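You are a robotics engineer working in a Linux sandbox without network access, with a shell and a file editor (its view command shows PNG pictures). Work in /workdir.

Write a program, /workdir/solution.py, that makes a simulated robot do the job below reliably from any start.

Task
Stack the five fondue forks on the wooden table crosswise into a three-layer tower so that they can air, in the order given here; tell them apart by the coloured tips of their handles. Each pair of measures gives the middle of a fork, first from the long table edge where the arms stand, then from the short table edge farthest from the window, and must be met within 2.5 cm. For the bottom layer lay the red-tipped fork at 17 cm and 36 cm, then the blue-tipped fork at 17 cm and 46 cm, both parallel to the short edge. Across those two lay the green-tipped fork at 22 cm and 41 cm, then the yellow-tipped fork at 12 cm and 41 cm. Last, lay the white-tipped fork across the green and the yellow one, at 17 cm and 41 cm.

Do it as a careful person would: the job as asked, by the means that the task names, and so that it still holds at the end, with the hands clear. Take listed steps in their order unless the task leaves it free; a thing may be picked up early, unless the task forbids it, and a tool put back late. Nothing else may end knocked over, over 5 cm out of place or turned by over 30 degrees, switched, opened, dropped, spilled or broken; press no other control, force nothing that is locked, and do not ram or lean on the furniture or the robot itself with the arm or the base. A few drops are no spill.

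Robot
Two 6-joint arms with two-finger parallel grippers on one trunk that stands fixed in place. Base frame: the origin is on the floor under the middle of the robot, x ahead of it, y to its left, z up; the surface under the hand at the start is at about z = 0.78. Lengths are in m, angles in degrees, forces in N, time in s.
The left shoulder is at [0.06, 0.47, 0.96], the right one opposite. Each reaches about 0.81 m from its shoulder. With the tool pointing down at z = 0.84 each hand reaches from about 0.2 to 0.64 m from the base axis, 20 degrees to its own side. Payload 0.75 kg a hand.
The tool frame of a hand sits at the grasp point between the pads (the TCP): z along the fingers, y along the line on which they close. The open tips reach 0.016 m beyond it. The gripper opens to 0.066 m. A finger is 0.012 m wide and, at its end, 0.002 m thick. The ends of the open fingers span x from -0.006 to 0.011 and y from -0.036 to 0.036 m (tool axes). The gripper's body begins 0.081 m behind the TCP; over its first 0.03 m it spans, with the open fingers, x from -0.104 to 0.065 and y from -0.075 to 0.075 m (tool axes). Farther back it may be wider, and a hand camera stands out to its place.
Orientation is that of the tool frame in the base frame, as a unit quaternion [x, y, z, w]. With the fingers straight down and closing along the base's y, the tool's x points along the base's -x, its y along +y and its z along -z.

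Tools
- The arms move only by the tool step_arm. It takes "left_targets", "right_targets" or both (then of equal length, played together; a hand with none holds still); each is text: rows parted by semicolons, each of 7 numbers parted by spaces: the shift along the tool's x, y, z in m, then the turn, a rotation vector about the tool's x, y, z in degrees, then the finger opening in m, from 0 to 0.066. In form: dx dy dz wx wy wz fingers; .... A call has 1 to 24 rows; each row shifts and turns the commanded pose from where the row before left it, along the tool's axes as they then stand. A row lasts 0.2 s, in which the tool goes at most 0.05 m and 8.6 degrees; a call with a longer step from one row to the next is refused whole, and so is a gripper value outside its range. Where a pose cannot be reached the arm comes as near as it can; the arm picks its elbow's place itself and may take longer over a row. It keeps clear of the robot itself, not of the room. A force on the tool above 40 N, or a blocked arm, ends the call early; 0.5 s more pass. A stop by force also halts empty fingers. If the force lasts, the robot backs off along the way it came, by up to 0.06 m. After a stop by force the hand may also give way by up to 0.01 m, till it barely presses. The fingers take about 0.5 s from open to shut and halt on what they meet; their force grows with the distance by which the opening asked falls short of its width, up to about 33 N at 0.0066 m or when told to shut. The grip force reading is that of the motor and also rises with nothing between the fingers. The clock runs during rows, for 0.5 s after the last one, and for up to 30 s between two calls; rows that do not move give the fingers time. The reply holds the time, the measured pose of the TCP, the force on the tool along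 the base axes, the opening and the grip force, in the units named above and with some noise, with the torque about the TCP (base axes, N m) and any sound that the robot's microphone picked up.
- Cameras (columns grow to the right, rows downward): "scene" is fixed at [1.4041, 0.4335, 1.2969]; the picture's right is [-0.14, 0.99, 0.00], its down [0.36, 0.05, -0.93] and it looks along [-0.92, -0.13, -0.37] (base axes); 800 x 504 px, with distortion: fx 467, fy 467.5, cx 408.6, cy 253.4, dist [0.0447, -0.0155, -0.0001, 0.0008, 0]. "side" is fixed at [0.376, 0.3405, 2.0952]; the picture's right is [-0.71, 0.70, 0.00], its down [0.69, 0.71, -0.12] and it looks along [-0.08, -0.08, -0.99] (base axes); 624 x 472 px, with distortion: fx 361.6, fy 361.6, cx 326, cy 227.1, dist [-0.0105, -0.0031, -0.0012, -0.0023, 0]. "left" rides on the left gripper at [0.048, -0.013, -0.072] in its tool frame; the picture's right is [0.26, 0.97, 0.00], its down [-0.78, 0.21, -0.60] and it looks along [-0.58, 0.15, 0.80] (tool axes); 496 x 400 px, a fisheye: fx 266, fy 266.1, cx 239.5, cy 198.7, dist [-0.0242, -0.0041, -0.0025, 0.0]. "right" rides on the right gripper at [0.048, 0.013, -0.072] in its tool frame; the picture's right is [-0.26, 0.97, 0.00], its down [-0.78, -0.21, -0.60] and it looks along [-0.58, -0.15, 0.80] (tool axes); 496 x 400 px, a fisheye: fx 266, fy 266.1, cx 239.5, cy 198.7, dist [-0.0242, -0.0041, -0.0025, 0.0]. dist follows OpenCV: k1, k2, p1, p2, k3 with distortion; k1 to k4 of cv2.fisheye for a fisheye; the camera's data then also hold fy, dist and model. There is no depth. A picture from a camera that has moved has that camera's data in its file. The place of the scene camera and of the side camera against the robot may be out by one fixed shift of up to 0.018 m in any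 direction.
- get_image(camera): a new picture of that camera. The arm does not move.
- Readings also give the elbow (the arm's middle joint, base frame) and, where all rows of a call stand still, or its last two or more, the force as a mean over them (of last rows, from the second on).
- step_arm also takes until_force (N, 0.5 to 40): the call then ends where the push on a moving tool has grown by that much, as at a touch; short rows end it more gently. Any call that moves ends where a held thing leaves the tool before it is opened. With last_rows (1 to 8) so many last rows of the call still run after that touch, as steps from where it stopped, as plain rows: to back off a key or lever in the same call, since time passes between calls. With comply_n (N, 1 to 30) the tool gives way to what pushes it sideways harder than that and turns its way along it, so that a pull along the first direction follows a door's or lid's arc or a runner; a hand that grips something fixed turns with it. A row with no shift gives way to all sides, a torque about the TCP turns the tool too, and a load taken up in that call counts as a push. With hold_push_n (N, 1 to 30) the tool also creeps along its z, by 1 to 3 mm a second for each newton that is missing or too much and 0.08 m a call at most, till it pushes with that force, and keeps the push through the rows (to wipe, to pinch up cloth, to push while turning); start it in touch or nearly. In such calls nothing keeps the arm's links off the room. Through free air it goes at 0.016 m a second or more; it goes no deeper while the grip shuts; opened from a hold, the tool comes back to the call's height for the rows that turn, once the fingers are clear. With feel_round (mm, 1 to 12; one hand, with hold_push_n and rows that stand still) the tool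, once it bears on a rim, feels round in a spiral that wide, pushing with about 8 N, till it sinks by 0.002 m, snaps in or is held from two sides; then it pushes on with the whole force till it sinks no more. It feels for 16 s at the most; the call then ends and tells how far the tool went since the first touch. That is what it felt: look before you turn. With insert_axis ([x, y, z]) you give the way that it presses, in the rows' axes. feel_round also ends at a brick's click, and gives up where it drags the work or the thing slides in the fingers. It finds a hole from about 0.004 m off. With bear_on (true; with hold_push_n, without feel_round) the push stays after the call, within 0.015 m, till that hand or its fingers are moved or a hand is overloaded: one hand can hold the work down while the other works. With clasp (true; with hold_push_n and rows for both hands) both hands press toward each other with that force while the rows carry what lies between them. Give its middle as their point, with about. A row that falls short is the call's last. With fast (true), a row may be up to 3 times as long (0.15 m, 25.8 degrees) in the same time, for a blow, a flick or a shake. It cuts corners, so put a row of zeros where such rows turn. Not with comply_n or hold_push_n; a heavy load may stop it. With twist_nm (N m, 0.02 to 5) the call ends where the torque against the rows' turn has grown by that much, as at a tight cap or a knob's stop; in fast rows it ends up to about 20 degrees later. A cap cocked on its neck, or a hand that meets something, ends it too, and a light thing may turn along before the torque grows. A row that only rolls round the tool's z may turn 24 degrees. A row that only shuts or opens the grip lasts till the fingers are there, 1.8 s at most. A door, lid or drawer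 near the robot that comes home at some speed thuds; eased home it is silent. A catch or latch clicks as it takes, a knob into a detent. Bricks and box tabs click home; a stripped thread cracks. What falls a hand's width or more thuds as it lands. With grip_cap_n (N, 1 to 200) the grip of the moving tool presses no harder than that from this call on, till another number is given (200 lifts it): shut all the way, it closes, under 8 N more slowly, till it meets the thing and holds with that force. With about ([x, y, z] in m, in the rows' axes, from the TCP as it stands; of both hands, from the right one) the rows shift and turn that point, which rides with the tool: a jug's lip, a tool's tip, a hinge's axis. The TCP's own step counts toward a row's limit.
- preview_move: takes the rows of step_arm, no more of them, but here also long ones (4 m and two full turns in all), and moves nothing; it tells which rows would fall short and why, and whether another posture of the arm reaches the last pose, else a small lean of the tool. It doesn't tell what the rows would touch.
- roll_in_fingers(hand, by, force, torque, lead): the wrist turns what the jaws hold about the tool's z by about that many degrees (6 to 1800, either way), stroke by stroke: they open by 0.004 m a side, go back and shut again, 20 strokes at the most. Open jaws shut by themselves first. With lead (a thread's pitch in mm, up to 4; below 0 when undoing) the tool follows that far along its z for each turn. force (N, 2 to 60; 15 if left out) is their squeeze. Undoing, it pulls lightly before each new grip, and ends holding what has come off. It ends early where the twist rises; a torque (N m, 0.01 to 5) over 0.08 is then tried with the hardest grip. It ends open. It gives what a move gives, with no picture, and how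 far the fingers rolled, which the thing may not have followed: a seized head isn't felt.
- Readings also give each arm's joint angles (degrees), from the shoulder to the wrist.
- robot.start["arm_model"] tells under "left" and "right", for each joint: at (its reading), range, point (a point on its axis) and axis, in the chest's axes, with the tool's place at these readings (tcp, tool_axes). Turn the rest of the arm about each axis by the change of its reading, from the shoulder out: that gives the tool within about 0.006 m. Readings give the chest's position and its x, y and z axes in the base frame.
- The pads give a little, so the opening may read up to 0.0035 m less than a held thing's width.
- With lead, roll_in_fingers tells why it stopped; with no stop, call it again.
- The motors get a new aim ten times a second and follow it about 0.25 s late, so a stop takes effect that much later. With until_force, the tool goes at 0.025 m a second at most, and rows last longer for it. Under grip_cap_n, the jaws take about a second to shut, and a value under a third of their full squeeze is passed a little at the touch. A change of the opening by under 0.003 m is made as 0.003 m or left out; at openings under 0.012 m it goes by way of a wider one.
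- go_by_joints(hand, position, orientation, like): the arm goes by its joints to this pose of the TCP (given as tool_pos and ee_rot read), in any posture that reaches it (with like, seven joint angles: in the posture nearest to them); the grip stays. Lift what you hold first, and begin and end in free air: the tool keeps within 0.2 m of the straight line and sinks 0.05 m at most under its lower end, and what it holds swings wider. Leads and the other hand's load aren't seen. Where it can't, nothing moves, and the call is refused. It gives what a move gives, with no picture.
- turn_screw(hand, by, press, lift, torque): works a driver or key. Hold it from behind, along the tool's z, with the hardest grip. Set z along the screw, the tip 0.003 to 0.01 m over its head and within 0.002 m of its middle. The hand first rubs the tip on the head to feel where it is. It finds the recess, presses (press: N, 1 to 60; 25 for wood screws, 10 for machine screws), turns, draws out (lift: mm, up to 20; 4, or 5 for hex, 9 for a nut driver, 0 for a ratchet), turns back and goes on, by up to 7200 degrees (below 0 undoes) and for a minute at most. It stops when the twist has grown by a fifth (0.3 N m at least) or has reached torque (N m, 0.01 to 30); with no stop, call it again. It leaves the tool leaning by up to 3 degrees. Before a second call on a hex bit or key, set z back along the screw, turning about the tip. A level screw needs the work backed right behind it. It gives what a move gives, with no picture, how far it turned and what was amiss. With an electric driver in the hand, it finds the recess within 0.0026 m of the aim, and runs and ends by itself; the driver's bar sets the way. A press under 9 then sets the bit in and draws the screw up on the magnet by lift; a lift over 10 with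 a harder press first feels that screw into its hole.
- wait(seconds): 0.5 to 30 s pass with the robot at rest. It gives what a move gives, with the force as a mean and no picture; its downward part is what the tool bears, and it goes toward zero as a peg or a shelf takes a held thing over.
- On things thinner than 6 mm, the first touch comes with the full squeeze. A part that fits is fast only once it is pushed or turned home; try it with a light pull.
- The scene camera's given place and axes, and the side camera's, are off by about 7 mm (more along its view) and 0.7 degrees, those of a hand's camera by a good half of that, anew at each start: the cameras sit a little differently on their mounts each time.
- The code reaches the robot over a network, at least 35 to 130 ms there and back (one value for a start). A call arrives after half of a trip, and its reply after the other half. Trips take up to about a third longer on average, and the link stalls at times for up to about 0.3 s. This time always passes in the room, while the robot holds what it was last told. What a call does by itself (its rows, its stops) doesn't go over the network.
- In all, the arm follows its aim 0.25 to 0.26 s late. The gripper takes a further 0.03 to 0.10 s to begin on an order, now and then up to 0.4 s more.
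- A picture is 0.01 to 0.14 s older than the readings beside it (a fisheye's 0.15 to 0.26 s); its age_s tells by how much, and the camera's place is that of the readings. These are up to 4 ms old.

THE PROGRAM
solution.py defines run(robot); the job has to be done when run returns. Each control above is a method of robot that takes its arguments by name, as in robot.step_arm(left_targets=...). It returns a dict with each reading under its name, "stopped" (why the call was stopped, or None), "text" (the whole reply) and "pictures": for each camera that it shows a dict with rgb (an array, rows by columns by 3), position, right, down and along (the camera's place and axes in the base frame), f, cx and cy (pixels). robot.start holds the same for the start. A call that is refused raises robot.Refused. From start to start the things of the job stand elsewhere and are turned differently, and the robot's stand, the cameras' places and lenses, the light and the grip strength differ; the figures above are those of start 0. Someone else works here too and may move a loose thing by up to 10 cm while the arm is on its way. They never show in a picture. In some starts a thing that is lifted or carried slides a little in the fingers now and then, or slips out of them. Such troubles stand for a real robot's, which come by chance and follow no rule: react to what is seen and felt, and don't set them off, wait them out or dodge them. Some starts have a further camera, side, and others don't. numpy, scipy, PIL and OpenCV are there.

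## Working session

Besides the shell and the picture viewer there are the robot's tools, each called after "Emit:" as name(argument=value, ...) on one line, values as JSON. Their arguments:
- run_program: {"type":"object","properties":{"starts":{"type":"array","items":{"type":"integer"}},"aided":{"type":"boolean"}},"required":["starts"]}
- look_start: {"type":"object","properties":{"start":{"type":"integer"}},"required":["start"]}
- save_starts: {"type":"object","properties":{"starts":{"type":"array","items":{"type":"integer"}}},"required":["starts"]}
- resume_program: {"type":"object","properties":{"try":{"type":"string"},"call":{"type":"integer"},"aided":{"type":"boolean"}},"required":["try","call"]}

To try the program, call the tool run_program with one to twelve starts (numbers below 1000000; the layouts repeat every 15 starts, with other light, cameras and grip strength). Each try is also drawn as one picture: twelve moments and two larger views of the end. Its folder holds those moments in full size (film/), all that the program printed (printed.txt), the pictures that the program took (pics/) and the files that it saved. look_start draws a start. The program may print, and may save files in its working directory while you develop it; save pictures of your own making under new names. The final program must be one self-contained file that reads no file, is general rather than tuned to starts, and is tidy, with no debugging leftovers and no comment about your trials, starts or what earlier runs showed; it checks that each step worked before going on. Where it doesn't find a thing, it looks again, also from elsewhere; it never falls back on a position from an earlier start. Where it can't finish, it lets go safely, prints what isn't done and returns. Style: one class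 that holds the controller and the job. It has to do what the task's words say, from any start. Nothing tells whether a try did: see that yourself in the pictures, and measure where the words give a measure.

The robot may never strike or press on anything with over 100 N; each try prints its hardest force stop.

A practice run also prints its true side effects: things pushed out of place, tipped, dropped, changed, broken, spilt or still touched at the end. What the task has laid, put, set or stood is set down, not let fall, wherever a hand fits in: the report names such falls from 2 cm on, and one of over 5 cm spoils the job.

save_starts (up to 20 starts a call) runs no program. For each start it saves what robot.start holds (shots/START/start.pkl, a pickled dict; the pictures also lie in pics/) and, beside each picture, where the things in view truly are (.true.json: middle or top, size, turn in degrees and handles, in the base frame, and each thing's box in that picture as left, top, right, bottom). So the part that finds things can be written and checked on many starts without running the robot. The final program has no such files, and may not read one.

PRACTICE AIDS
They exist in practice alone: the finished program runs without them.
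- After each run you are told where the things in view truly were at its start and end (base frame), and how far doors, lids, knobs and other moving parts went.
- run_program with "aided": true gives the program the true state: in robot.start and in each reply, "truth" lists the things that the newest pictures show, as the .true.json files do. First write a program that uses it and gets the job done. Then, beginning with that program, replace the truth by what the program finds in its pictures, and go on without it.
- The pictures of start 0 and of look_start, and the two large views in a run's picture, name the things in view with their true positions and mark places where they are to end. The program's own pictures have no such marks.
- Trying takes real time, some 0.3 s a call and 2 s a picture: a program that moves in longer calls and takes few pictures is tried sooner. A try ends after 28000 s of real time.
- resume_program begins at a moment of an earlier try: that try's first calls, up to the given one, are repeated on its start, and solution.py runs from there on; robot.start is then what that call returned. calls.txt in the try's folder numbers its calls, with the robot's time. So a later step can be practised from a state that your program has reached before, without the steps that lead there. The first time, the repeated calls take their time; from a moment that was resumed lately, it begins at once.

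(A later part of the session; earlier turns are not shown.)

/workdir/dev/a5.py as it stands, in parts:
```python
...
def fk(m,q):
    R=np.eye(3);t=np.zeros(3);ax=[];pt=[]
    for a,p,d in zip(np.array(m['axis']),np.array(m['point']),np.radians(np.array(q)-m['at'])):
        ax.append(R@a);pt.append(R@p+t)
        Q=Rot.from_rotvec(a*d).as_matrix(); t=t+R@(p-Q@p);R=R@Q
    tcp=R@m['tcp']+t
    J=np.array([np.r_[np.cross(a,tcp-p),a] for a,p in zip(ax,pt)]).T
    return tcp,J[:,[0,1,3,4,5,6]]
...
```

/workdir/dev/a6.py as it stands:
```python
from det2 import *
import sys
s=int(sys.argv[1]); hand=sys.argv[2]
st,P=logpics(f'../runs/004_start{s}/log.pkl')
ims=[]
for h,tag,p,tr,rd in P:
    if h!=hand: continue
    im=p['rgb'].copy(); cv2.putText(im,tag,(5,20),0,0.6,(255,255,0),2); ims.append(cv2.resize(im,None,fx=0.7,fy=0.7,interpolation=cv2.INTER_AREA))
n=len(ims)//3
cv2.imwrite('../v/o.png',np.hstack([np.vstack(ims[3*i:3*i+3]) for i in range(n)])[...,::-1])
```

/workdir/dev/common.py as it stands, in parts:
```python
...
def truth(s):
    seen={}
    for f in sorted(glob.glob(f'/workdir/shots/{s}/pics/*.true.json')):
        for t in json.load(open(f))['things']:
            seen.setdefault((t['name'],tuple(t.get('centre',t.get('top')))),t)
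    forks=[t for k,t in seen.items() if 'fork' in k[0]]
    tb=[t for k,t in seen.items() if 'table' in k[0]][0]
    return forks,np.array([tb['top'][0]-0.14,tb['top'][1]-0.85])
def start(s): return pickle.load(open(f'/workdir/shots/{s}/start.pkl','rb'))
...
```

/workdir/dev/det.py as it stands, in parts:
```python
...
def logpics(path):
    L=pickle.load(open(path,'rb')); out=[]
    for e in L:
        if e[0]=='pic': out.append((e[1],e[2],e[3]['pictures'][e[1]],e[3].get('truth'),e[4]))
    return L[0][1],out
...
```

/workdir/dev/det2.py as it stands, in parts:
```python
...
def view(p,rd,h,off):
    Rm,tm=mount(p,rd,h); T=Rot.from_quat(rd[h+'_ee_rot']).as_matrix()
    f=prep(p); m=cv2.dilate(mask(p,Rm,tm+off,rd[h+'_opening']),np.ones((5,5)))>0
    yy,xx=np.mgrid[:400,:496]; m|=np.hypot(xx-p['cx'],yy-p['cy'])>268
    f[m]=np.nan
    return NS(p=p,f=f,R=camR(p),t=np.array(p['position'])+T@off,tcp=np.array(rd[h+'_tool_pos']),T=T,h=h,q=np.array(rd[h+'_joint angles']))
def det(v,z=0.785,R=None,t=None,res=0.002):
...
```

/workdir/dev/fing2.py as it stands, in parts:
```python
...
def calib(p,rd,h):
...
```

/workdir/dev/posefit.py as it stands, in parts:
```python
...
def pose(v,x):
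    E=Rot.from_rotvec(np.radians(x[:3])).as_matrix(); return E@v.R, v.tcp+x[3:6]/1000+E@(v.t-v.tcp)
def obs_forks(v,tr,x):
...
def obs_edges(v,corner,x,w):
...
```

```bash
cd /workdir/dev; python - <<'EOF'
from det2 import *
for s in(0,3):
    st,P=logpics(f'../runs/003_start{s}/log.pkl')
    print([t for t in st['truth'] if 'fork' in t['name']][:2])
    for t in P[-1][3]:
        if 'fork' in t['name']: print({k:v for k,v in t.items() if k not in('box',)})
print()
for s in range(15):
    F,c=truth(s)
    print(s,c.round(2),[ (tuple(t['centre'][:2])) for t in sorted(F,key=lambda t:(t['yaw'],t['centre'][1] if t['yaw']==0 else t['centre'][0]))])
st=start(0)
for k,v in st['arm_model']['left'].items(): print(k,v)
EOF
ls ../runs/003_start3; ls ../runs/003_start3/film
```

```text
[{'name': 'fondue fork', 'centre': [0.386, 0.159, 0.785], 'size': [0.24, 0.011, 0.01], 'yaw': 0.0, 'tilt': 0, 'foot_top_z': [0.78, 0.79]}, {'name': 'fondue fork', 'centre': [0.352, 0.209, 0.785], 'size': [0.24, 0.011, 0.01], 'yaw': 0.0, 'tilt': 0, 'foot_top_z': [0.78, 0.79]}]
{'name': 'fondue fork', 'centre': [0.412, -0.104, 0.785], 'size': [0.24, 0.011, 0.01], 'yaw': 3.0, 'tilt': 0, 'foot_top_z': [0.78, 0.79]}
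{'name': 'fondue fork', 'centre': [0.416, 0.01, 0.785], 'size': [0.24, 0.011, 0.01], 'yaw': 3.0, 'tilt': 0, 'foot_top_z': [0.78, 0.79]}
{'name': 'fondue fork', 'centre': [0.47, -0.047, 0.789], 'size': [0.24, 0.011, 0.01], 'yaw': 91.0, 'tilt': 0, 'foot_top_z': [0.784, 0.794]}
{'name': 'fondue fork', 'centre': [0.371, -0.048, 0.795], 'size': [0.24, 0.011, 0.01], 'yaw': 92.0, 'tilt': 0, 'foot_top_z': [0.79, 0.8]}
{'name': 'fondue fork', 'centre': [0.418, -0.044, 0.796], 'size': [0.24, 0.011, 0.01], 'yaw': -2.0, 'tilt': 3, 'foot_top_z': [0.784, 0.809]}
[{'name': 'fondue fork', 'centre': [0.381, 0.12, 0.785], 'size': [0.24, 0.011, 0.01], 'yaw': 0.0, 'tilt': 0, 'foot_top_z': [0.78, 0.79]}, {'name': 'fondue fork', 'centre': [0.389, 0.207, 0.785], 'size': [0.24, 0.011, 0.01], 'yaw': 0.0, 'tilt': 0, 'foot_top_z': [0.78, 0.79]}]
{'name': 'fondue fork', 'centre': [0.42, -0.153, 0.785], 'size': [0.24, 0.011, 0.01], 'yaw': -8.0, 'tilt': 0, 'foot_top_z': [0.78, 0.79]}
{'name': 'fondue fork', 'centre': [0.416, -0.039, 0.785], 'size': [0.24, 0.011, 0.01], 'yaw': 4.0, 'tilt': 0, 'foot_top_z': [0.78, 0.79]}
{'name': 'fondue fork', 'centre': [0.473, -0.095, 0.789], 'size': [0.24, 0.011, 0.01], 'yaw': 82.0, 'tilt': 0, 'foot_top_z': [0.784, 0.794]}
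{'name': 'fondue fork', 'centre': [0.375, -0.096, 0.792], 'size': [0.24, 0.011, 0.01], 'yaw': 81.0, 'tilt': 3, 'foot_top_z': [0.781, 0.804]}
{'name': 'fondue fork', 'centre': [0.417, -0.09, 0.796], 'size': [0.24, 0.011, 0.01], 'yaw': 4.0, 'tilt': 3, 'foot_top_z': [0.789, 0.802]}

0 [ 0.25 -0.45] [(0.386, 0.159), (0.352, 0.209), (0.363, 0.373), (0.435, -0.252), (0.553, -0.308)]
1 [ 0.25 -0.5 ] [(0.376, 0.069), (0.359, 0.166), (0.391, 0.217), (0.432, -0.391), (0.558, -0.352)]
2 [ 0.25 -0.45] [(0.349, 0.18), (0.409, 0.211), (0.387, 0.321), (0.434, -0.346), (0.514, -0.356)]
3 [ 0.25 -0.5 ] [(0.381, 0.12), (0.389, 0.207), (0.354, 0.257), (0.475, -0.334), (0.531, -0.353)]
4 [ 0.25 -0.45] [(0.345, 0.095), (0.352, 0.224), (0.378, 0.261), (0.378, -0.261), (0.457, -0.288)]
5 [ 0.25 -0.4 ] [(0.354, 0.26), (0.359, 0.297), (0.387, 0.434), (0.376, -0.314), (0.422, -0.279)]
6 [ 0.2  -0.45] [(0.339, 0.194), (0.326, 0.221), (0.315, 0.36), (0.373, -0.263), (0.498, -0.267)]
7 [ 0.25 -0.45] [(0.364, 0.176), (0.386, 0.268), (0.345, 0.318), (0.411, -0.361), (0.469, -0.349)]
8 [ 0.25 -0.45] [(0.334, 0.108), (0.351, 0.223), (0.339, 0.311), (0.536, -0.317), (0.562, -0.35)]
9 [ 0.3 -0.4] [(0.405, 0.191), (0.433, 0.262), (0.438, 0.308), (0.495, -0.27), (0.55, -0.216)]
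10 [ 0.25 -0.4 ] [(0.391, 0.218), (0.417, 0.242), (0.424, 0.275), (0.459, -0.286), (0.549, -0.287)]
11 [ 0.3  -0.45] [(0.387, 0.12), (0.437, 0.253), (0.411, 0.318), (0.471, -0.311), (0.623, -0.264)]
12 [ 0.25 -0.4 ] [(0.405, 0.181), (0.347, 0.266), (0.345, 0.351), (0.508, -0.266), (0.555, -0.301)]
13 [ 0.25 -0.4 ] [(0.351, 0.153), (0.413, 0.181), (0.346, 0.318), (0.394, -0.193), (0.585, -0.25)]
14 [ 0.25 -0.45] [(0.405, 0.079), (0.356, 0.209), (0.344, 0.255), (0.438, -0.347), (0.52, -0.263)]
at [51.34, 14.05, 0.0, 81.48, -0.02, 85.24, 51.21]
range [[-175.0, 175.0], [-104.0, 70.0], [0.0, 0.0], [2.0, 178.0], [-175.0, 175.0], [-105.0, 126.0], [-175.0, 175.0]]
point [[0.06, 0.47, -0.048], [0.06, 0.47, 0.0], [0.06, 0.47, 0.0], [0.1416, 0.368, 0.2766], [0.2659, 0.2126, 0.2573], [0.3281, 0.1348, 0.2477], [0.3273, 0.136, 0.1429]]
axis [[0.0, 0.0, -1.0], [0.7809, 0.6247, 0.0], [0.0, 0.0, 0.0], [0.7809, 0.6247, 0.0], [-0.6218, 0.7773, 0.0963], [0.7809, 0.6246, 0.0004], [0.008, -0.0108, 0.9999]]
slides [False, False, False, False, False, False, False]
tcp [0.3266, 0.137, 0.0479]
tool_axes [[-1.0, 0.0016, 0.0073], [0.0017, 0.9999, 0.0107], [-0.0073, 0.0108, -0.9999]]
calls.txt
film
film.png
log.pkl
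pics
printed.txt
solution.py
00_0s.png
01_13s.png
02_25s.png
03_40s.png
04_51s.png
05_62s.png
06_74s.png
07_84s.png
08_96s.png
09_116s.png
10_129s.png
11_141s.png
```

```bash
cd /workdir/dev; python - <<'EOF'
from det2 import *
for s in(0,3,9):
    st,P=logpics(f'../runs/003_start{s}/log.pkl')
    F,c=truth(s)
    for h,tag,p,tr,rd in P:
        if tag.split()[0] in('green','yellow','white','end') and tag.split()[-1] in('over','set','open','up','end'):
            print(s,tag,[(t['centre'],t['yaw'],t['tilt'],t['foot_top_z']) for t in tr if 'fork' in t['name'] and t['centre'][2]>0.786])
EOF
tail -30 ../runs/003_start0/printed.txt | cut -c1-300 | tail -5
```

```text
0 green over [([0.468, -0.046, 0.798], 91.0, 2, [0.789, 0.806])]
0 green set [([0.472, -0.043, 0.789], 92.0, 0, [0.784, 0.794])]
0 green open [([0.472, -0.044, 0.789], 92.0, 0, [0.784, 0.794])]
0 green up [([0.47, -0.047, 0.789], 91.0, 0, [0.784, 0.794])]
0 yellow over [([0.47, -0.047, 0.789], 91.0, 0, [0.784, 0.794]), ([0.371, -0.047, 0.805], 92.0, 1, [0.798, 0.812])]
0 yellow set [([0.47, -0.047, 0.789], 91.0, 0, [0.784, 0.794]), ([0.372, -0.046, 0.795], 92.0, 1, [0.79, 0.8])]
0 yellow open [([0.47, -0.047, 0.789], 91.0, 0, [0.784, 0.794]), ([0.371, -0.047, 0.795], 92.0, 0, [0.79, 0.8])]
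0 yellow up [([0.47, -0.047, 0.789], 91.0, 0, [0.784, 0.794]), ([0.371, -0.048, 0.795], 92.0, 0, [0.79, 0.8])]
0 white over [([0.47, -0.047, 0.789], 91.0, 0, [0.784, 0.794]), ([0.371, -0.048, 0.795], 92.0, 0, [0.79, 0.8]), ([0.42, -0.042, 0.813], 3.0, 8, [0.804, 0.822])]
0 white set [([0.47, -0.047, 0.789], 91.0, 0, [0.784, 0.794]), ([0.371, -0.048, 0.795], 92.0, 1, [0.79, 0.8]), ([0.421, -0.044, 0.798], 3.0, 9, [0.79, 0.807])]
0 white open [([0.47, -0.047, 0.789], 91.0, 0, [0.784, 0.794]), ([0.371, -0.048, 0.795], 92.0, 0, [0.79, 0.8]), ([0.42, -0.044, 0.796], 3.0, 3, [0.784, 0.808])]
0 white up [([0.47, -0.047, 0.789], 91.0, 0, [0.784, 0.794]), ([0.371, -0.048, 0.795], 92.0, 0, [0.79, 0.8]), ([0.418, -0.044, 0.796], -2.0, 3, [0.784, 0.809])]
0 end [([0.47, -0.047, 0.789], 91.0, 0, [0.784, 0.794]), ([0.371, -0.048, 0.795], 92.0, 0, [0.79, 0.8]), ([0.418, -0.044, 0.796], -2.0, 3, [0.784, 0.809])]
3 green over [([0.476, -0.091, 0.805], 82.0, 2, [0.798, 0.813])]
3 green set [([0.477, -0.09, 0.79], 82.0, 1, [0.783, 0.796])]
3 green open [([0.476, -0.09, 0.789], 82.0, 0, [0.784, 0.794])]
3 green up [([0.474, -0.091, 0.789], 82.0, 0, [0.784, 0.794])]
3 yellow over [([0.474, -0.091, 0.789], 82.0, 0, [0.784, 0.794]), ([0.376, -0.092, 0.809], 81.0, 2, [0.802, 0.816])]
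3 yellow set [([0.474, -0.091, 0.789], 82.0, 0, [0.784, 0.794]), ([0.377, -0.091, 0.794], 81.0, 1, [0.787, 0.801])]
3 yellow open [([0.476, -0.091, 0.789], 83.0, 0, [0.784, 0.794]), ([0.379, -0.092, 0.792], 81.0, 3, [0.78, 0.805])]
3 yellow up [([0.473, -0.095, 0.789], 82.0, 0, [0.784, 0.794]), ([0.375, -0.096, 0.792], 81.0, 3, [0.781, 0.804])]
3 white over [([0.473, -0.095, 0.789], 82.0, 0, [0.784, 0.794]), ([0.375, -0.096, 0.792], 81.0, 3, [0.781, 0.804]), ([0.416, -0.086, 0.808], 4.0, 18, [0.797, 0.818])]
3 white set [([0.473, -0.095, 0.789], 82.0, 0, [0.784, 0.794]), ([0.375, -0.096, 0.792], 81.0, 3, [0.781, 0.804]), ([0.418, -0.089, 0.805], 4.0, 19, [0.796, 0.814])]
3 white open [([0.473, -0.095, 0.789], 82.0, 0, [0.784, 0.794]), ([0.375, -0.096, 0.792], 81.0, 3, [0.781, 0.804]), ([0.417, -0.09, 0.797], 4.0, 4, [0.79, 0.803])]
3 white up [([0.473, -0.095, 0.789], 82.0, 0, [0.784, 0.794]), ([0.375, -0.096, 0.792], 81.0, 3, [0.781, 0.804]), ([0.417, -0.09, 0.796], 4.0, 3, [0.789, 0.802])]
3 end [([0.473, -0.095, 0.789], 82.0, 0, [0.784, 0.794]), ([0.375, -0.096, 0.792], 81.0, 3, [0.781, 0.804]), ([0.417, -0.09, 0.796], 4.0, 3, [0.789, 0.802])]
9 green over [([0.524, 0.004, 0.8], 87.0, 12, [0.793, 0.807])]
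9 green set [([0.526, 0.007, 0.789], 87.0, 12, [0.781, 0.796])]
9 green open [([0.527, 0.007, 0.788], 87.0, 1, [0.78, 0.795])]
9 green up [([0.515, -0.004, 0.788], 86.0, 1, [0.78, 0.795])]
9 yellow over [([0.515, -0.004, 0.788], 86.0, 1, [0.78, 0.795]), ([0.423, 0.007, 0.811], 87.0, 2, [0.804, 0.817])]
9 yellow set [([0.515, -0.004, 0.788], 86.0, 1, [0.78, 0.795]), ([0.425, 0.011, 0.795], 87.0, 1, [0.79, 0.8])]
9 yellow open [([0.515, -0.004, 0.788], 86.0, 1, [0.78, 0.795]), ([0.425, 0.011, 0.792], 87.0, 3, [0.78, 0.804])]
9 yellow up [([0.515, -0.004, 0.788], 86.0, 1, [0.78, 0.795]), ([0.415, 0.004, 0.792], 86.0, 3, [0.78, 0.804])]
9 white over [([0.515, -0.004, 0.788], 86.0, 1, [0.78, 0.795]), ([0.415, 0.004, 0.792], 86.0, 3, [0.78, 0.804]), ([0.473, 0.014, 0.818], 1.0, 4, [0.811, 0.826])]
9 white set [([0.515, -0.004, 0.788], 86.0, 1, [0.78, 0.795]), ([0.415, 0.004, 0.792], 86.0, 3, [0.78, 0.803]), ([0.473, 0.012, 0.798], 1.0, 4, [0.79, 0.805])]
9 white open [([0.515, -0.004, 0.788], 86.0, 1, [0.78, 0.795]), ([0.413, 0.004, 0.792], 86.0, 3, [0.78, 0.804]), ([0.471, 0.011, 0.794], 1.0, 4, [0.784, 0.804])]
9 white up [([0.515, -0.004, 0.788], 86.0, 1, [0.78, 0.795]), ([0.409, 0.006, 0.792], 87.0, 3, [0.78, 0.804]), ([0.466, 0.015, 0.794], 1.0, 4, [0.784, 0.804])]
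9 end [([0.515, -0.004, 0.788], 86.0, 1, [0.78, 0.795]), ([0.409, 0.006, 0.792], 87.0, 3, [0.78, 0.804]), ([0.466, 0.015, 0.794], 1.0, 4, [0.784, 0.804])]
  pic white open [ 0.3756 -0.0411  0.8002] [([0.412, -0.104, 0.785], 3.0, 0), ([0.416, 0.01, 0.785], 3.0, 0), ([0.47, -0.047, 0.789], 91.0, 0), ([0.371, -0.048, 0.795], 92.0, 0), ([0.42, -0.044, 0.796], 3.0, 3)]
l up t 139.9 pos [ 0.3557 -0.0334  0.8856] err [ -0.5   5.4 -25.5] [ 2.2  1.1 -0.2] F [-1.3, 3.9, -7.6] op 0.0199 None []
  pic white up [ 0.3543 -0.0341  0.8745] [([0.412, -0.104, 0.785], 3.0, 0), ([0.416, 0.01, 0.785], 3.0, 0), ([0.47, -0.047, 0.789], 91.0, 0), ([0.371, -0.048, 0.795], 92.0, 0), ([0.418, -0.044, 0.796], -2.0, 3)]
l  t 142.6 pos [0.3347 0.2465 0.9567] err [ 2.7 -3.5 -4.3] [-0.1  0.5  0.2] F [12.4, -10.8, -1.2] op 0.0199 None []
  pic end [0.3326 0.2465 0.9457] [([0.412, -0.104, 0.785], 3.0, 0), ([0.416, 0.01, 0.785], 3.0, 0), ([0.47, -0.047, 0.789], 91.0, 0), ([0.371, -0.048, 0.795], 92.0, 0), ([0.418, -0.044, 0.796], -2.0, 3)]
```

```bash
cd /workdir/dev; python - <<'EOF'
from det2 import *
ims=[]
for s in(0,3):
    st,P=logpics(f'../runs/003_start{s}/log.pkl')
    for h,tag,p,tr,rd in P:
        if tag in('yellow set','white set','white up'):
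            ims.append(cv2.resize(p['rgb'],None,fx=1.2,fy=1.2,interpolation=cv2.INTER_CUBIC))
cv2.imwrite('../v/o.png',np.vstack([np.hstack(ims[:3]),np.hstack(ims[3:])])[...,::-1])
EOF
```

```text
(no output)
```

View /workdir/v/o.png

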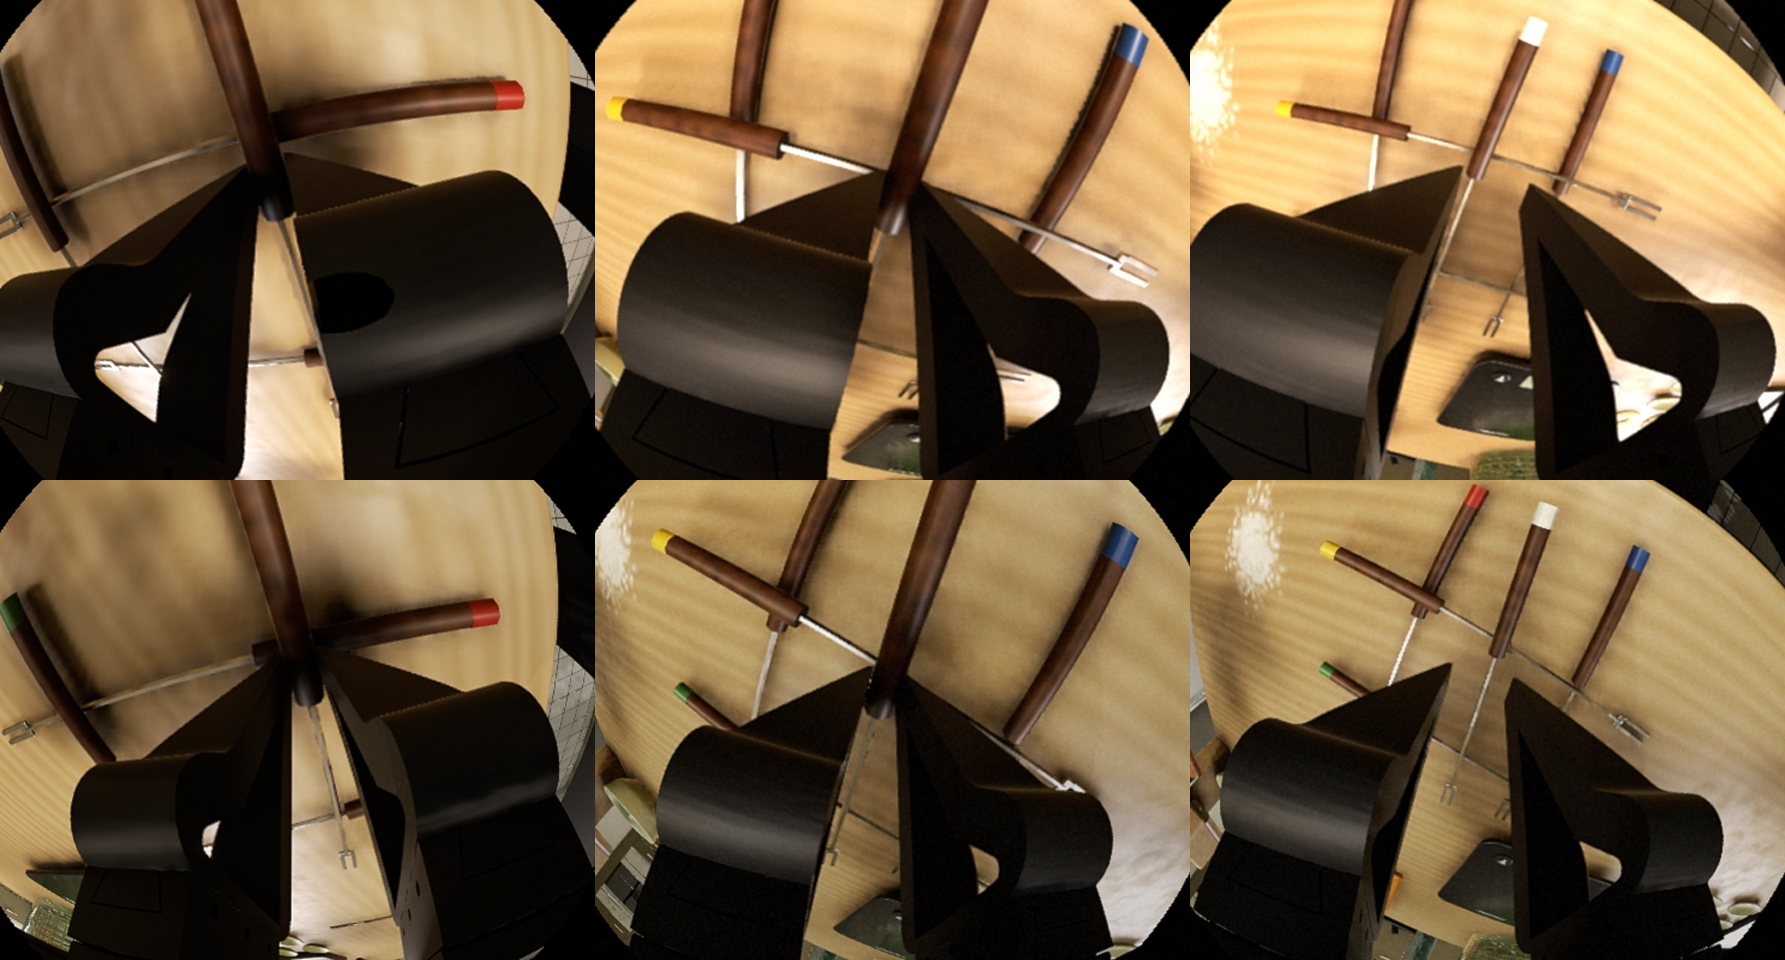

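```bash
cd /workdir/dev; cat > a8.py <<'EOF'
from posefit import *
from a5 import fk
def params(v,model,x,am):
    hd=np.radians(v.q[0])*(1 if v.h=='right' else -1)
    if model=='base': return np.r_[x[:3],x[3:6]]
    if model=='plane':
        Z=Rot.from_euler('z',hd); return np.r_[Z.apply(x[:3]),Z.apply(x[3:6])]
    if model=='plane3':
        Z=Rot.from_euler('z',hd); return np.r_[Z.apply(x[:3]),0,0,x[5]]
    if model=='joint':
        d=v.J@x[:6]; return np.r_[d[3:],np.radians(d[:3])*1000]
    if model=='jointrot':
        d=v.J@x[:6]; return np.r_[d[3:],0,0,x[6]]
    if model=='joint+':
        d=v.J@x[:6]; return np.r_[d[3:],np.radians(d[:3])*1000+x[6:9]]
NP={'base':6,'plane':6,'plane3':6,'joint':6,'jointrot':7,'joint+':9}
def vres(v,x):
    R,t=pose(v,x); d=v.rays@R.T; Q=t+d*((v.P[:,2]-t[2])/d[:,2])[:,None]; e=(Q-v.P)*1000; sc=0.15/np.linalg.norm(Q-t,axis=1)
    return np.r_[(-e[:,0]*v.U[:,1]+e[:,1]*v.U[:,0])*sc,(((e*v.U).sum(1)-2.5*np.maximum(0,(d*v.U).sum(1)/-d[:,2]))*sc*0.5)[v.lon]]
def fit(V,model,am,x0=None):
    x0=np.zeros(NP[model]) if x0 is None else x0
    return least_squares(lambda x:np.r_[np.concatenate([vres(v,params(v,model,x,am)) for v in V if len(v.O)]),x/20],x0,loss='soft_l1',f_scale=0.7)
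if __name__=='__main__':
  out=[]
  for s in(0,3,5,6):
    st,P=logpics(f'../runs/004_start{s}/log.pkl'); F,corner=truth(s)
    for h in('left','right'):
        off=calib(st['pictures'][h],st,h)[0]; V=[]; am=st['arm_model'][h]
        for hh,tag,p,tr,rd in P:
            if hh!=h: continue
            v=view(p,rd,h,off);v.tag=tag;v.tr=tr;v.J=fk(am,v.q)[1];V.append(v)
        x=np.zeros(6)
        for w in(0.04,0.02,0.012):
            for v in V:
                y=params(v,'plane',x,am)
                v.O=(obs_forks(v,v.tr,y) if w<0.015 else [])+obs_edges(v,corner,y,w)
                if v.O: v.rays,v.P,v.U,v.lon=[np.array(k) for k in zip(*v.O)]
            x=fit(V,'plane',am,x).x
        for m in NP:
            r=fit(V,m,am); print(s,h[0],'%-8s'%m,'cost %.0f'%r.cost,'med %.2f'%np.median(abs(r.fun)),r.x.round(1))
        for v in V: v.f=None
        out.append((s,h,V,am))
  pickle.dump(out,open('sites.pkl','wb'))
EOF
time python a8.py
```

```text
0 l base     cost 90 med 0.45 [-1.8  0.1  3.7 -3.3 -4.8  2.8]
0 l plane    cost 76 med 0.37 [-1.3 -1.4  3.4  0.8 -6.   2.4]
0 l plane3   cost 109 med 0.50 [-2.8 -1.8  3.9  0.   0.   4.5]
0 l joint    cost 71 med 0.28 [ 0.2 -1.1  1.1  1.4 -1.6  3.2]
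0 l jointrot cost 90 med 0.39 [14.4 -5.7 -5.7  3.   9.6 17.6  4.7]
0 l joint+   cost 69 med 0.23 [ 0.1 -0.5  0.8  1.4 -1.5  3.1 -0.6 -0.9  2.8]
0 r base     cost 243 med 0.94 [-4.   2.1  2.7  8.9 -1.7  1.1]
0 r plane    cost 84 med 0.56 [-3.   2.8  2.3  0.6 -3.   2. ]
0 r plane3   cost 105 med 0.62 [-3.9  2.6  2.4  0.  -0.   2.7]
0 r joint    cost 80 med 0.47 [ 0.3  0.9 -1.4 -2.4  2.6 -1.3]
0 r jointrot cost 102 med 0.56 [-11.2  17.   17.   -4.  -31.4 -12.8   2.8]
0 r joint+   cost 43 med 0.23 [ 0.7  0.2  0.2 -2.2  2.  -1.   8.1 -1.1  4.6]
3 l base     cost 51 med 0.27 [-0.2 -0.   3.7 -2.3 -0.8  3.1]
3 l plane    cost 53 med 0.27 [-0.1 -0.1  3.7 -1.1 -2.2  3. ]
3 l plane3   cost 65 med 0.38 [-0.7  0.1  3.9  0.   0.   4. ]
3 l joint    cost 52 med 0.26 [ 0.2 -0.8  0.5  0.1 -0.1  3.9]
3 l jointrot cost 59 med 0.34 [ 11.8 -13.4 -13.4   0.7  27.   15.6   3.4]
3 l joint+   cost 48 med 0.28 [ -0.6   0.7  -1.3  -0.1   0.2   3.1 -10.5   0.1   3.3]
3 r base     cost 331 med 1.16 [ 5.  -0.6 -6.6 -9.4 -2.6  3.5]
3 r plane    cost 127 med 0.68 [ 4.5 -1.  -6.2 -4.2 -1.2  2.8]
3 r plane3   cost 141 med 0.78 [ 4.1 -0.1 -6.1  0.   0.   3.7]
3 r joint    cost 82 med 0.44 [-1.3 -1.1  0.4  3.4  0.1  4.5]
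3 r jointrot cost 81 med 0.49 [ 1.6 -5.7 -5.7  4.3 11.3  7.2  3.6]
3 r joint+   cost 41 med 0.30 [-1.  -0.2  0.9  3.8 -0.8  4.7  3.7 -3.7  7.6]
5 l base     cost 45 med 0.55 [-1.8 -0.7 -3.5 -2.3 -2.   1.3]
5 l plane    cost 49 med 0.62 [-0.6 -1.9 -3.7 -1.  -3.3  0.9]
5 l plane3   cost 56 med 0.72 [-1.5 -1.9 -3.4  0.   0.   2.7]
5 l joint    cost 49 med 0.59 [ 0.1 -0.8  1.3  0.8 -1.9 -3.7]
5 l jointrot cost 51 med 0.53 [-10.7   1.2   1.2   1.6  -4.4 -14.3   3.4]
5 l joint+   cost 41 med 0.53 [ -1.8   1.   -2.1   0.6  -1.3  -5.5 -21.8   0.5   2.3]
5 r base     cost 121 med 0.93 [-2.5 -2.7  1.  -0.5 -0.6  2.7]
5 r plane    cost 70 med 0.52 [-3.7 -0.9  0.8 -0.4  1.3  3.8]
5 r plane3   cost 73 med 0.53 [-3.3 -0.7  0.7  0.   0.   3.7]
5 r joint    cost 57 med 0.47 [ 1.2 -0.6  0.5 -3.  -0.7  0.9]
5 r jointrot cost 47 med 0.26 [ 3.1  2.3  2.3 -3.3 -5.4  2.7  3.5]
5 r joint+   cost 33 med 0.24 [ 1.4 -0.1  0.8 -3.2 -1.   0.9  1.7  1.9  5.6]
6 l base     cost 54 med 0.36 [-0.4 -0.   2.4 16.1  0.   7.2]
6 l plane    cost 13 med 0.22 [  1.   -1.1   1.2  60.6 -52.8   2.3]
6 l plane3   cost 47 med 0.76 [-3.5 -7.4  5.6  0.   0.   6.1]
6 l joint    cost 18 med 0.32 [ 3.6  1.7 -5.1 -0.7 -0.8  6.4]
6 l jointrot cost 29 med 0.52 [-44.   -8.2  -8.2   8.1   3.7 -37.1  15.2]
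6 l joint+   cost 13 med 0.22 [ 10.7  -9.9  17.3   2.6  -6.8  12.5 108.8   0.  -14.7]
6 r base     cost 236 med 1.37 [ 2.6 -1.9 -3.3 -6.8 -4.4 -0.5]
6 r plane    cost 181 med 0.75 [ 2.4 -2.7 -3.1 -6.9 -4.  -0.9]
6 r plane3   cost 230 med 1.06 [ 1.1 -1.3 -3.2  0.   0.  -0.9]
6 r joint    cost 197 med 0.82 [-0.5 -3.1  3.9  1.1 -3.6  2.5]
6 r jointrot cost 186 med 0.89 [-48.3   3.6   3.6   1.2  -8.1 -45.6  -1.5]
6 r joint+   cost 146 med 0.45 [ 0.3 -2.8  2.5  1.6 -2.   2.5  3.1 -8.7 -7.6]
real	0m50.076s
user	1m1.431s
sys	0m1.821s
```

```bash
cd /workdir/dev; python a6.py 6 right; cp ../v/o.png ../v/o1.png; python a6.py 6 left
```

```text
(no output)
```

View /workdir/v/o1.png

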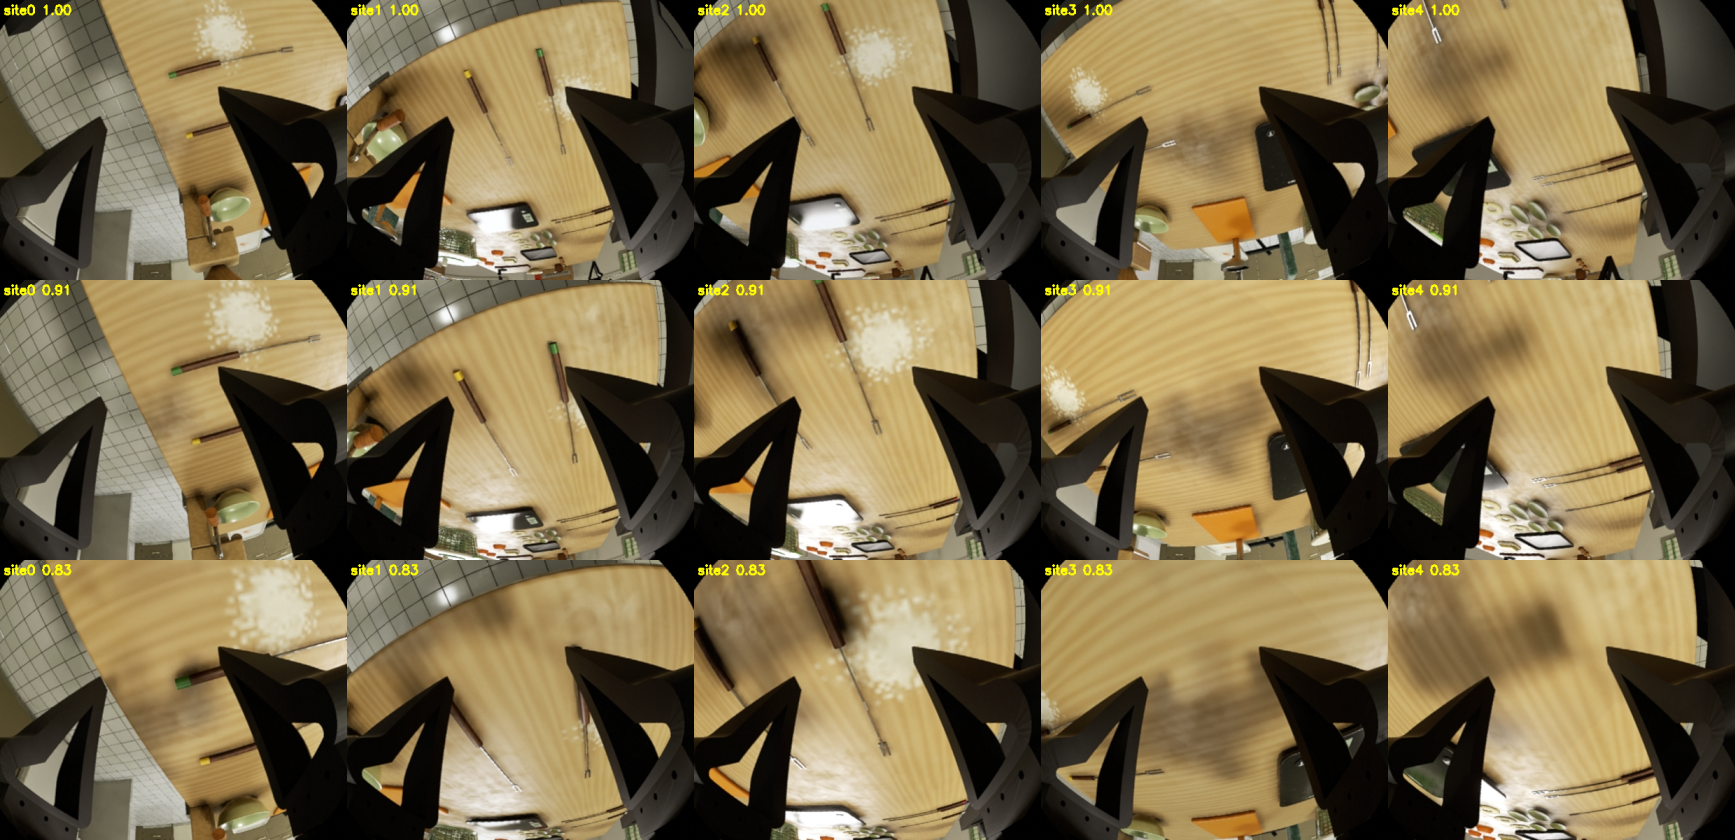

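View /workdir/v/o.png

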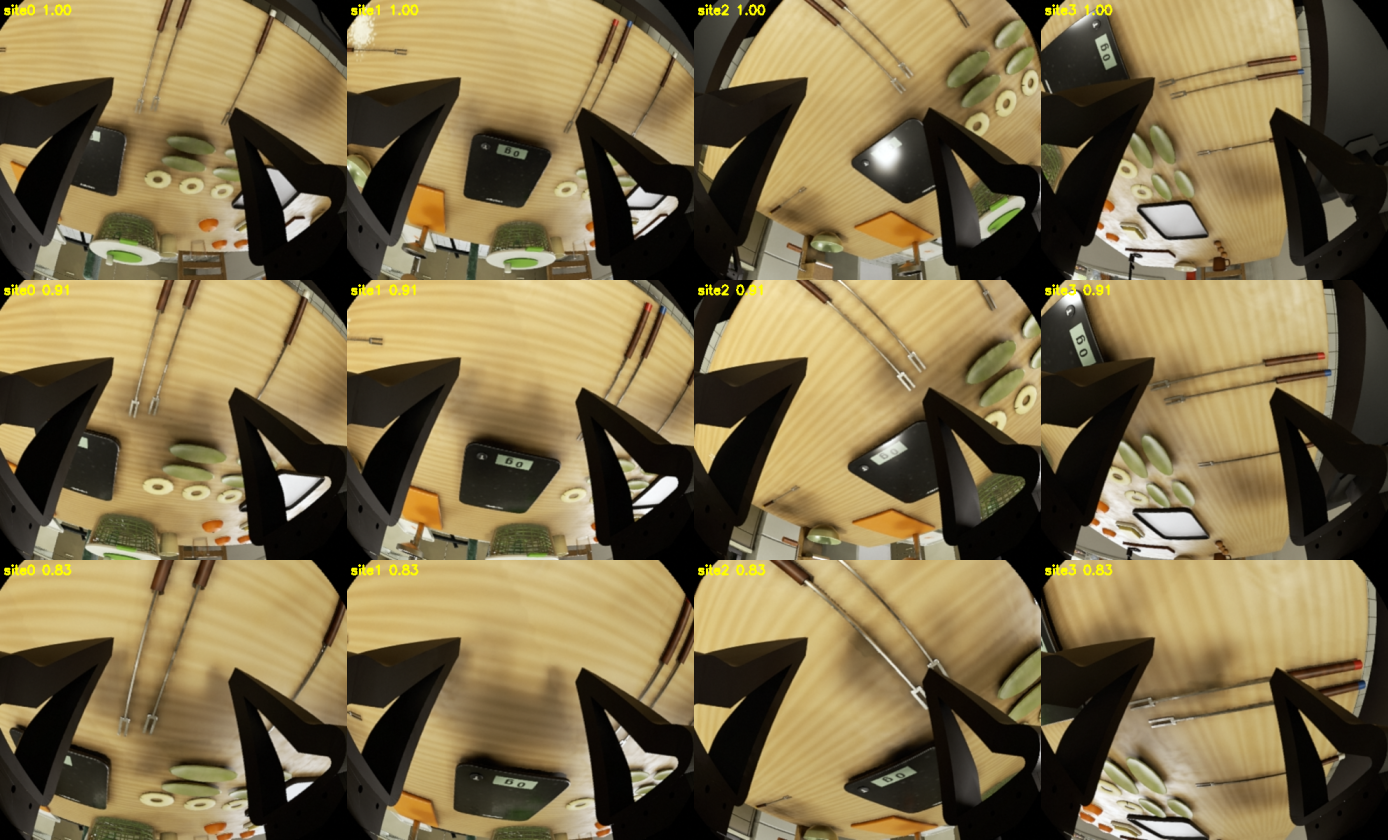

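```bash
cd /workdir/dev; cat > a9.py <<'EOF'
from det2 import *
def names(F):
    a=sorted([t for t in F if t['yaw']==0],key=lambda t:t['centre'][1]); b=sorted([t for t in F if t['yaw']!=0],key=lambda t:t['centre'][0])
    return dict(zip(['red','blue','white','green','yellow'],a+b))
rows=[]
def do(s,v,N):
    for d in det(v):
        if d.score<0.17 or d.s1-d.s0<0.03 or d.w>0.015: continue
        rows.append((s,v.h,d.score,d.s0,d.s1,d.w,d.c,d.u,d.strip[:,20:41:2].copy(),np.linalg.norm(d.c-v.t),v.t))
for s in range(20):
    st=start(s);F,c=truth(s)
    for h in('left','right'):
        off=calib(st['pictures'][h],st,h)[0]; do(s,view(st['pictures'][h],st,h,off),names(F))
for s in(0,3,5,6):
    st,P=logpics(f'../runs/004_start{s}/log.pkl'); F,corner=truth(s)
    off={h:calib(st['pictures'][h],st,h)[0] for h in('left','right')}
    for h,tag,p,tr,rd in P:
        if tag[4] in '013' and '1.00' not in tag: do(s,view(p,rd,h,off[h]),names(F))
pickle.dump(rows,open('tips.pkl','wb')); print(len(rows))
EOF
python a9.py; python - <<'EOF'
import sys; sys.path.insert(0,'/workdir/dev')
from det2 import *
import matplotlib; matplotlib.use('Agg'); import matplotlib.pyplot as plt
rows=pickle.load(open('/workdir/dev/tips.pkl','rb'))
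pts=[]
for s,h,sc,s0,s1,w,c,u,st,dist,t in rows:
    F,_=truth(s)
    mid=st[:,3:8].mean(1)
    seg=lambda a,b:mid[(S>=min(a,b))&(S<=max(a,b))].mean(0)
    tipneg=(u[0] if abs(u[0])>abs(u[1]) else u[1])>0
    e,sg=(s0,-1) if tipneg else (s1,1); f,sf=(s1,1) if tipneg else (s0,-1)
    pts.append((seg(e+sg*.003,e+sg*.009),seg(e-sg*.003,e-sg*.009),seg(f+sf*.003,f+sf*.009),seg(-.01,.01),dist))
fig,ax=plt.subplots(1,3,figsize=(20,7))
for k,(col,lab) in enumerate([('m','outside tip end'),('r','inside tip end'),('c','outside shaft end'),('k','handle')]):
    A=np.array([p[k] for p in pts])
    for a,(i,j) in zip(ax,[(0,1),(0,2),(1,2)]): a.scatter(A[:,i],A[:,j],c=col,s=10,label=lab); a.set_xlabel('RG BG G'.split()[i]); a.set_ylabel('RG BG G'.split()[j]); a.grid(True)
ax[0].legend(); plt.tight_layout(); plt.savefig('/workdir/v/o.png',dpi=80)
EOF
```

```text
186Traceback (most recent call last):
  File "<stdin>", line 3, in <module>
ModuleNotFoundError: No module named 'matplotlib'
```

```bash
cd /workdir/dev; cat > plot.py <<'EOF'
import numpy as np, cv2
def scatter(sets,ranges,labels,path='/workdir/v/o.png',pairs=((0,1),(0,2),(1,2)),W=600):
    out=[]
    for i,j in pairs:
        im=np.full((W,W,3),235,np.uint8)
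        px=lambda v,k:int((v-ranges[k][0])/(ranges[k][1]-ranges[k][0])*W)
        for g in np.arange(-4,4,0.25):
            cv2.line(im,(px(g,i),0),(px(g,i),W),(200,)*3);cv2.putText(im,'%g'%g,(px(g,i),W-4),0,0.35,(0,0,0))
            cv2.line(im,(0,W-px(g,j)),(W,W-px(g,j)),(200,)*3);cv2.putText(im,'%g'%g,(0,W-px(g,j)),0,0.35,(0,0,0))
        for A,col in sets:
            for p in A:
                if np.isfinite(p).all(): cv2.circle(im,(px(p[i],i),W-px(p[j],j)),2,col,-1)
        cv2.putText(im,labels[j]+' over '+labels[i],(200,15),0,0.5,(0,0,0)); out.append(im)
    cv2.imwrite(path,np.hstack(out)[...,::-1])
EOF
python - <<'EOF'
from det2 import *
from plot import scatter
rows=pickle.load(open('/workdir/dev/tips.pkl','rb'))
pts=[]
for s,h,sc,s0,s1,w,c,u,st,dist,t in rows:
    mid=st[:,3:8].mean(1)
    seg=lambda a,b:mid[(S>=min(a,b))&(S<=max(a,b))].mean(0)
    tipneg=(u[0] if abs(u[0])>abs(u[1]) else u[1])>0
    e,sg=(s0,-1) if tipneg else (s1,1); f,sf=(s1,1) if tipneg else (s0,-1)
    pts.append((seg(e+sg*.003,e+sg*.009),seg(e-sg*.003,e-sg*.009),seg(f+sf*.003,f+sf*.009),seg(-.01,.01),dist))
scatter([([p[k] for p in pts],col) for k,col in enumerate([(200,0,200),(255,0,0),(0,170,170),(0,0,0)])],[(-1.25,1.75),(-1.25,1.5),(-2.25,0.75)],'RG BG G'.split())
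EOF
```

```text
(no output)
```

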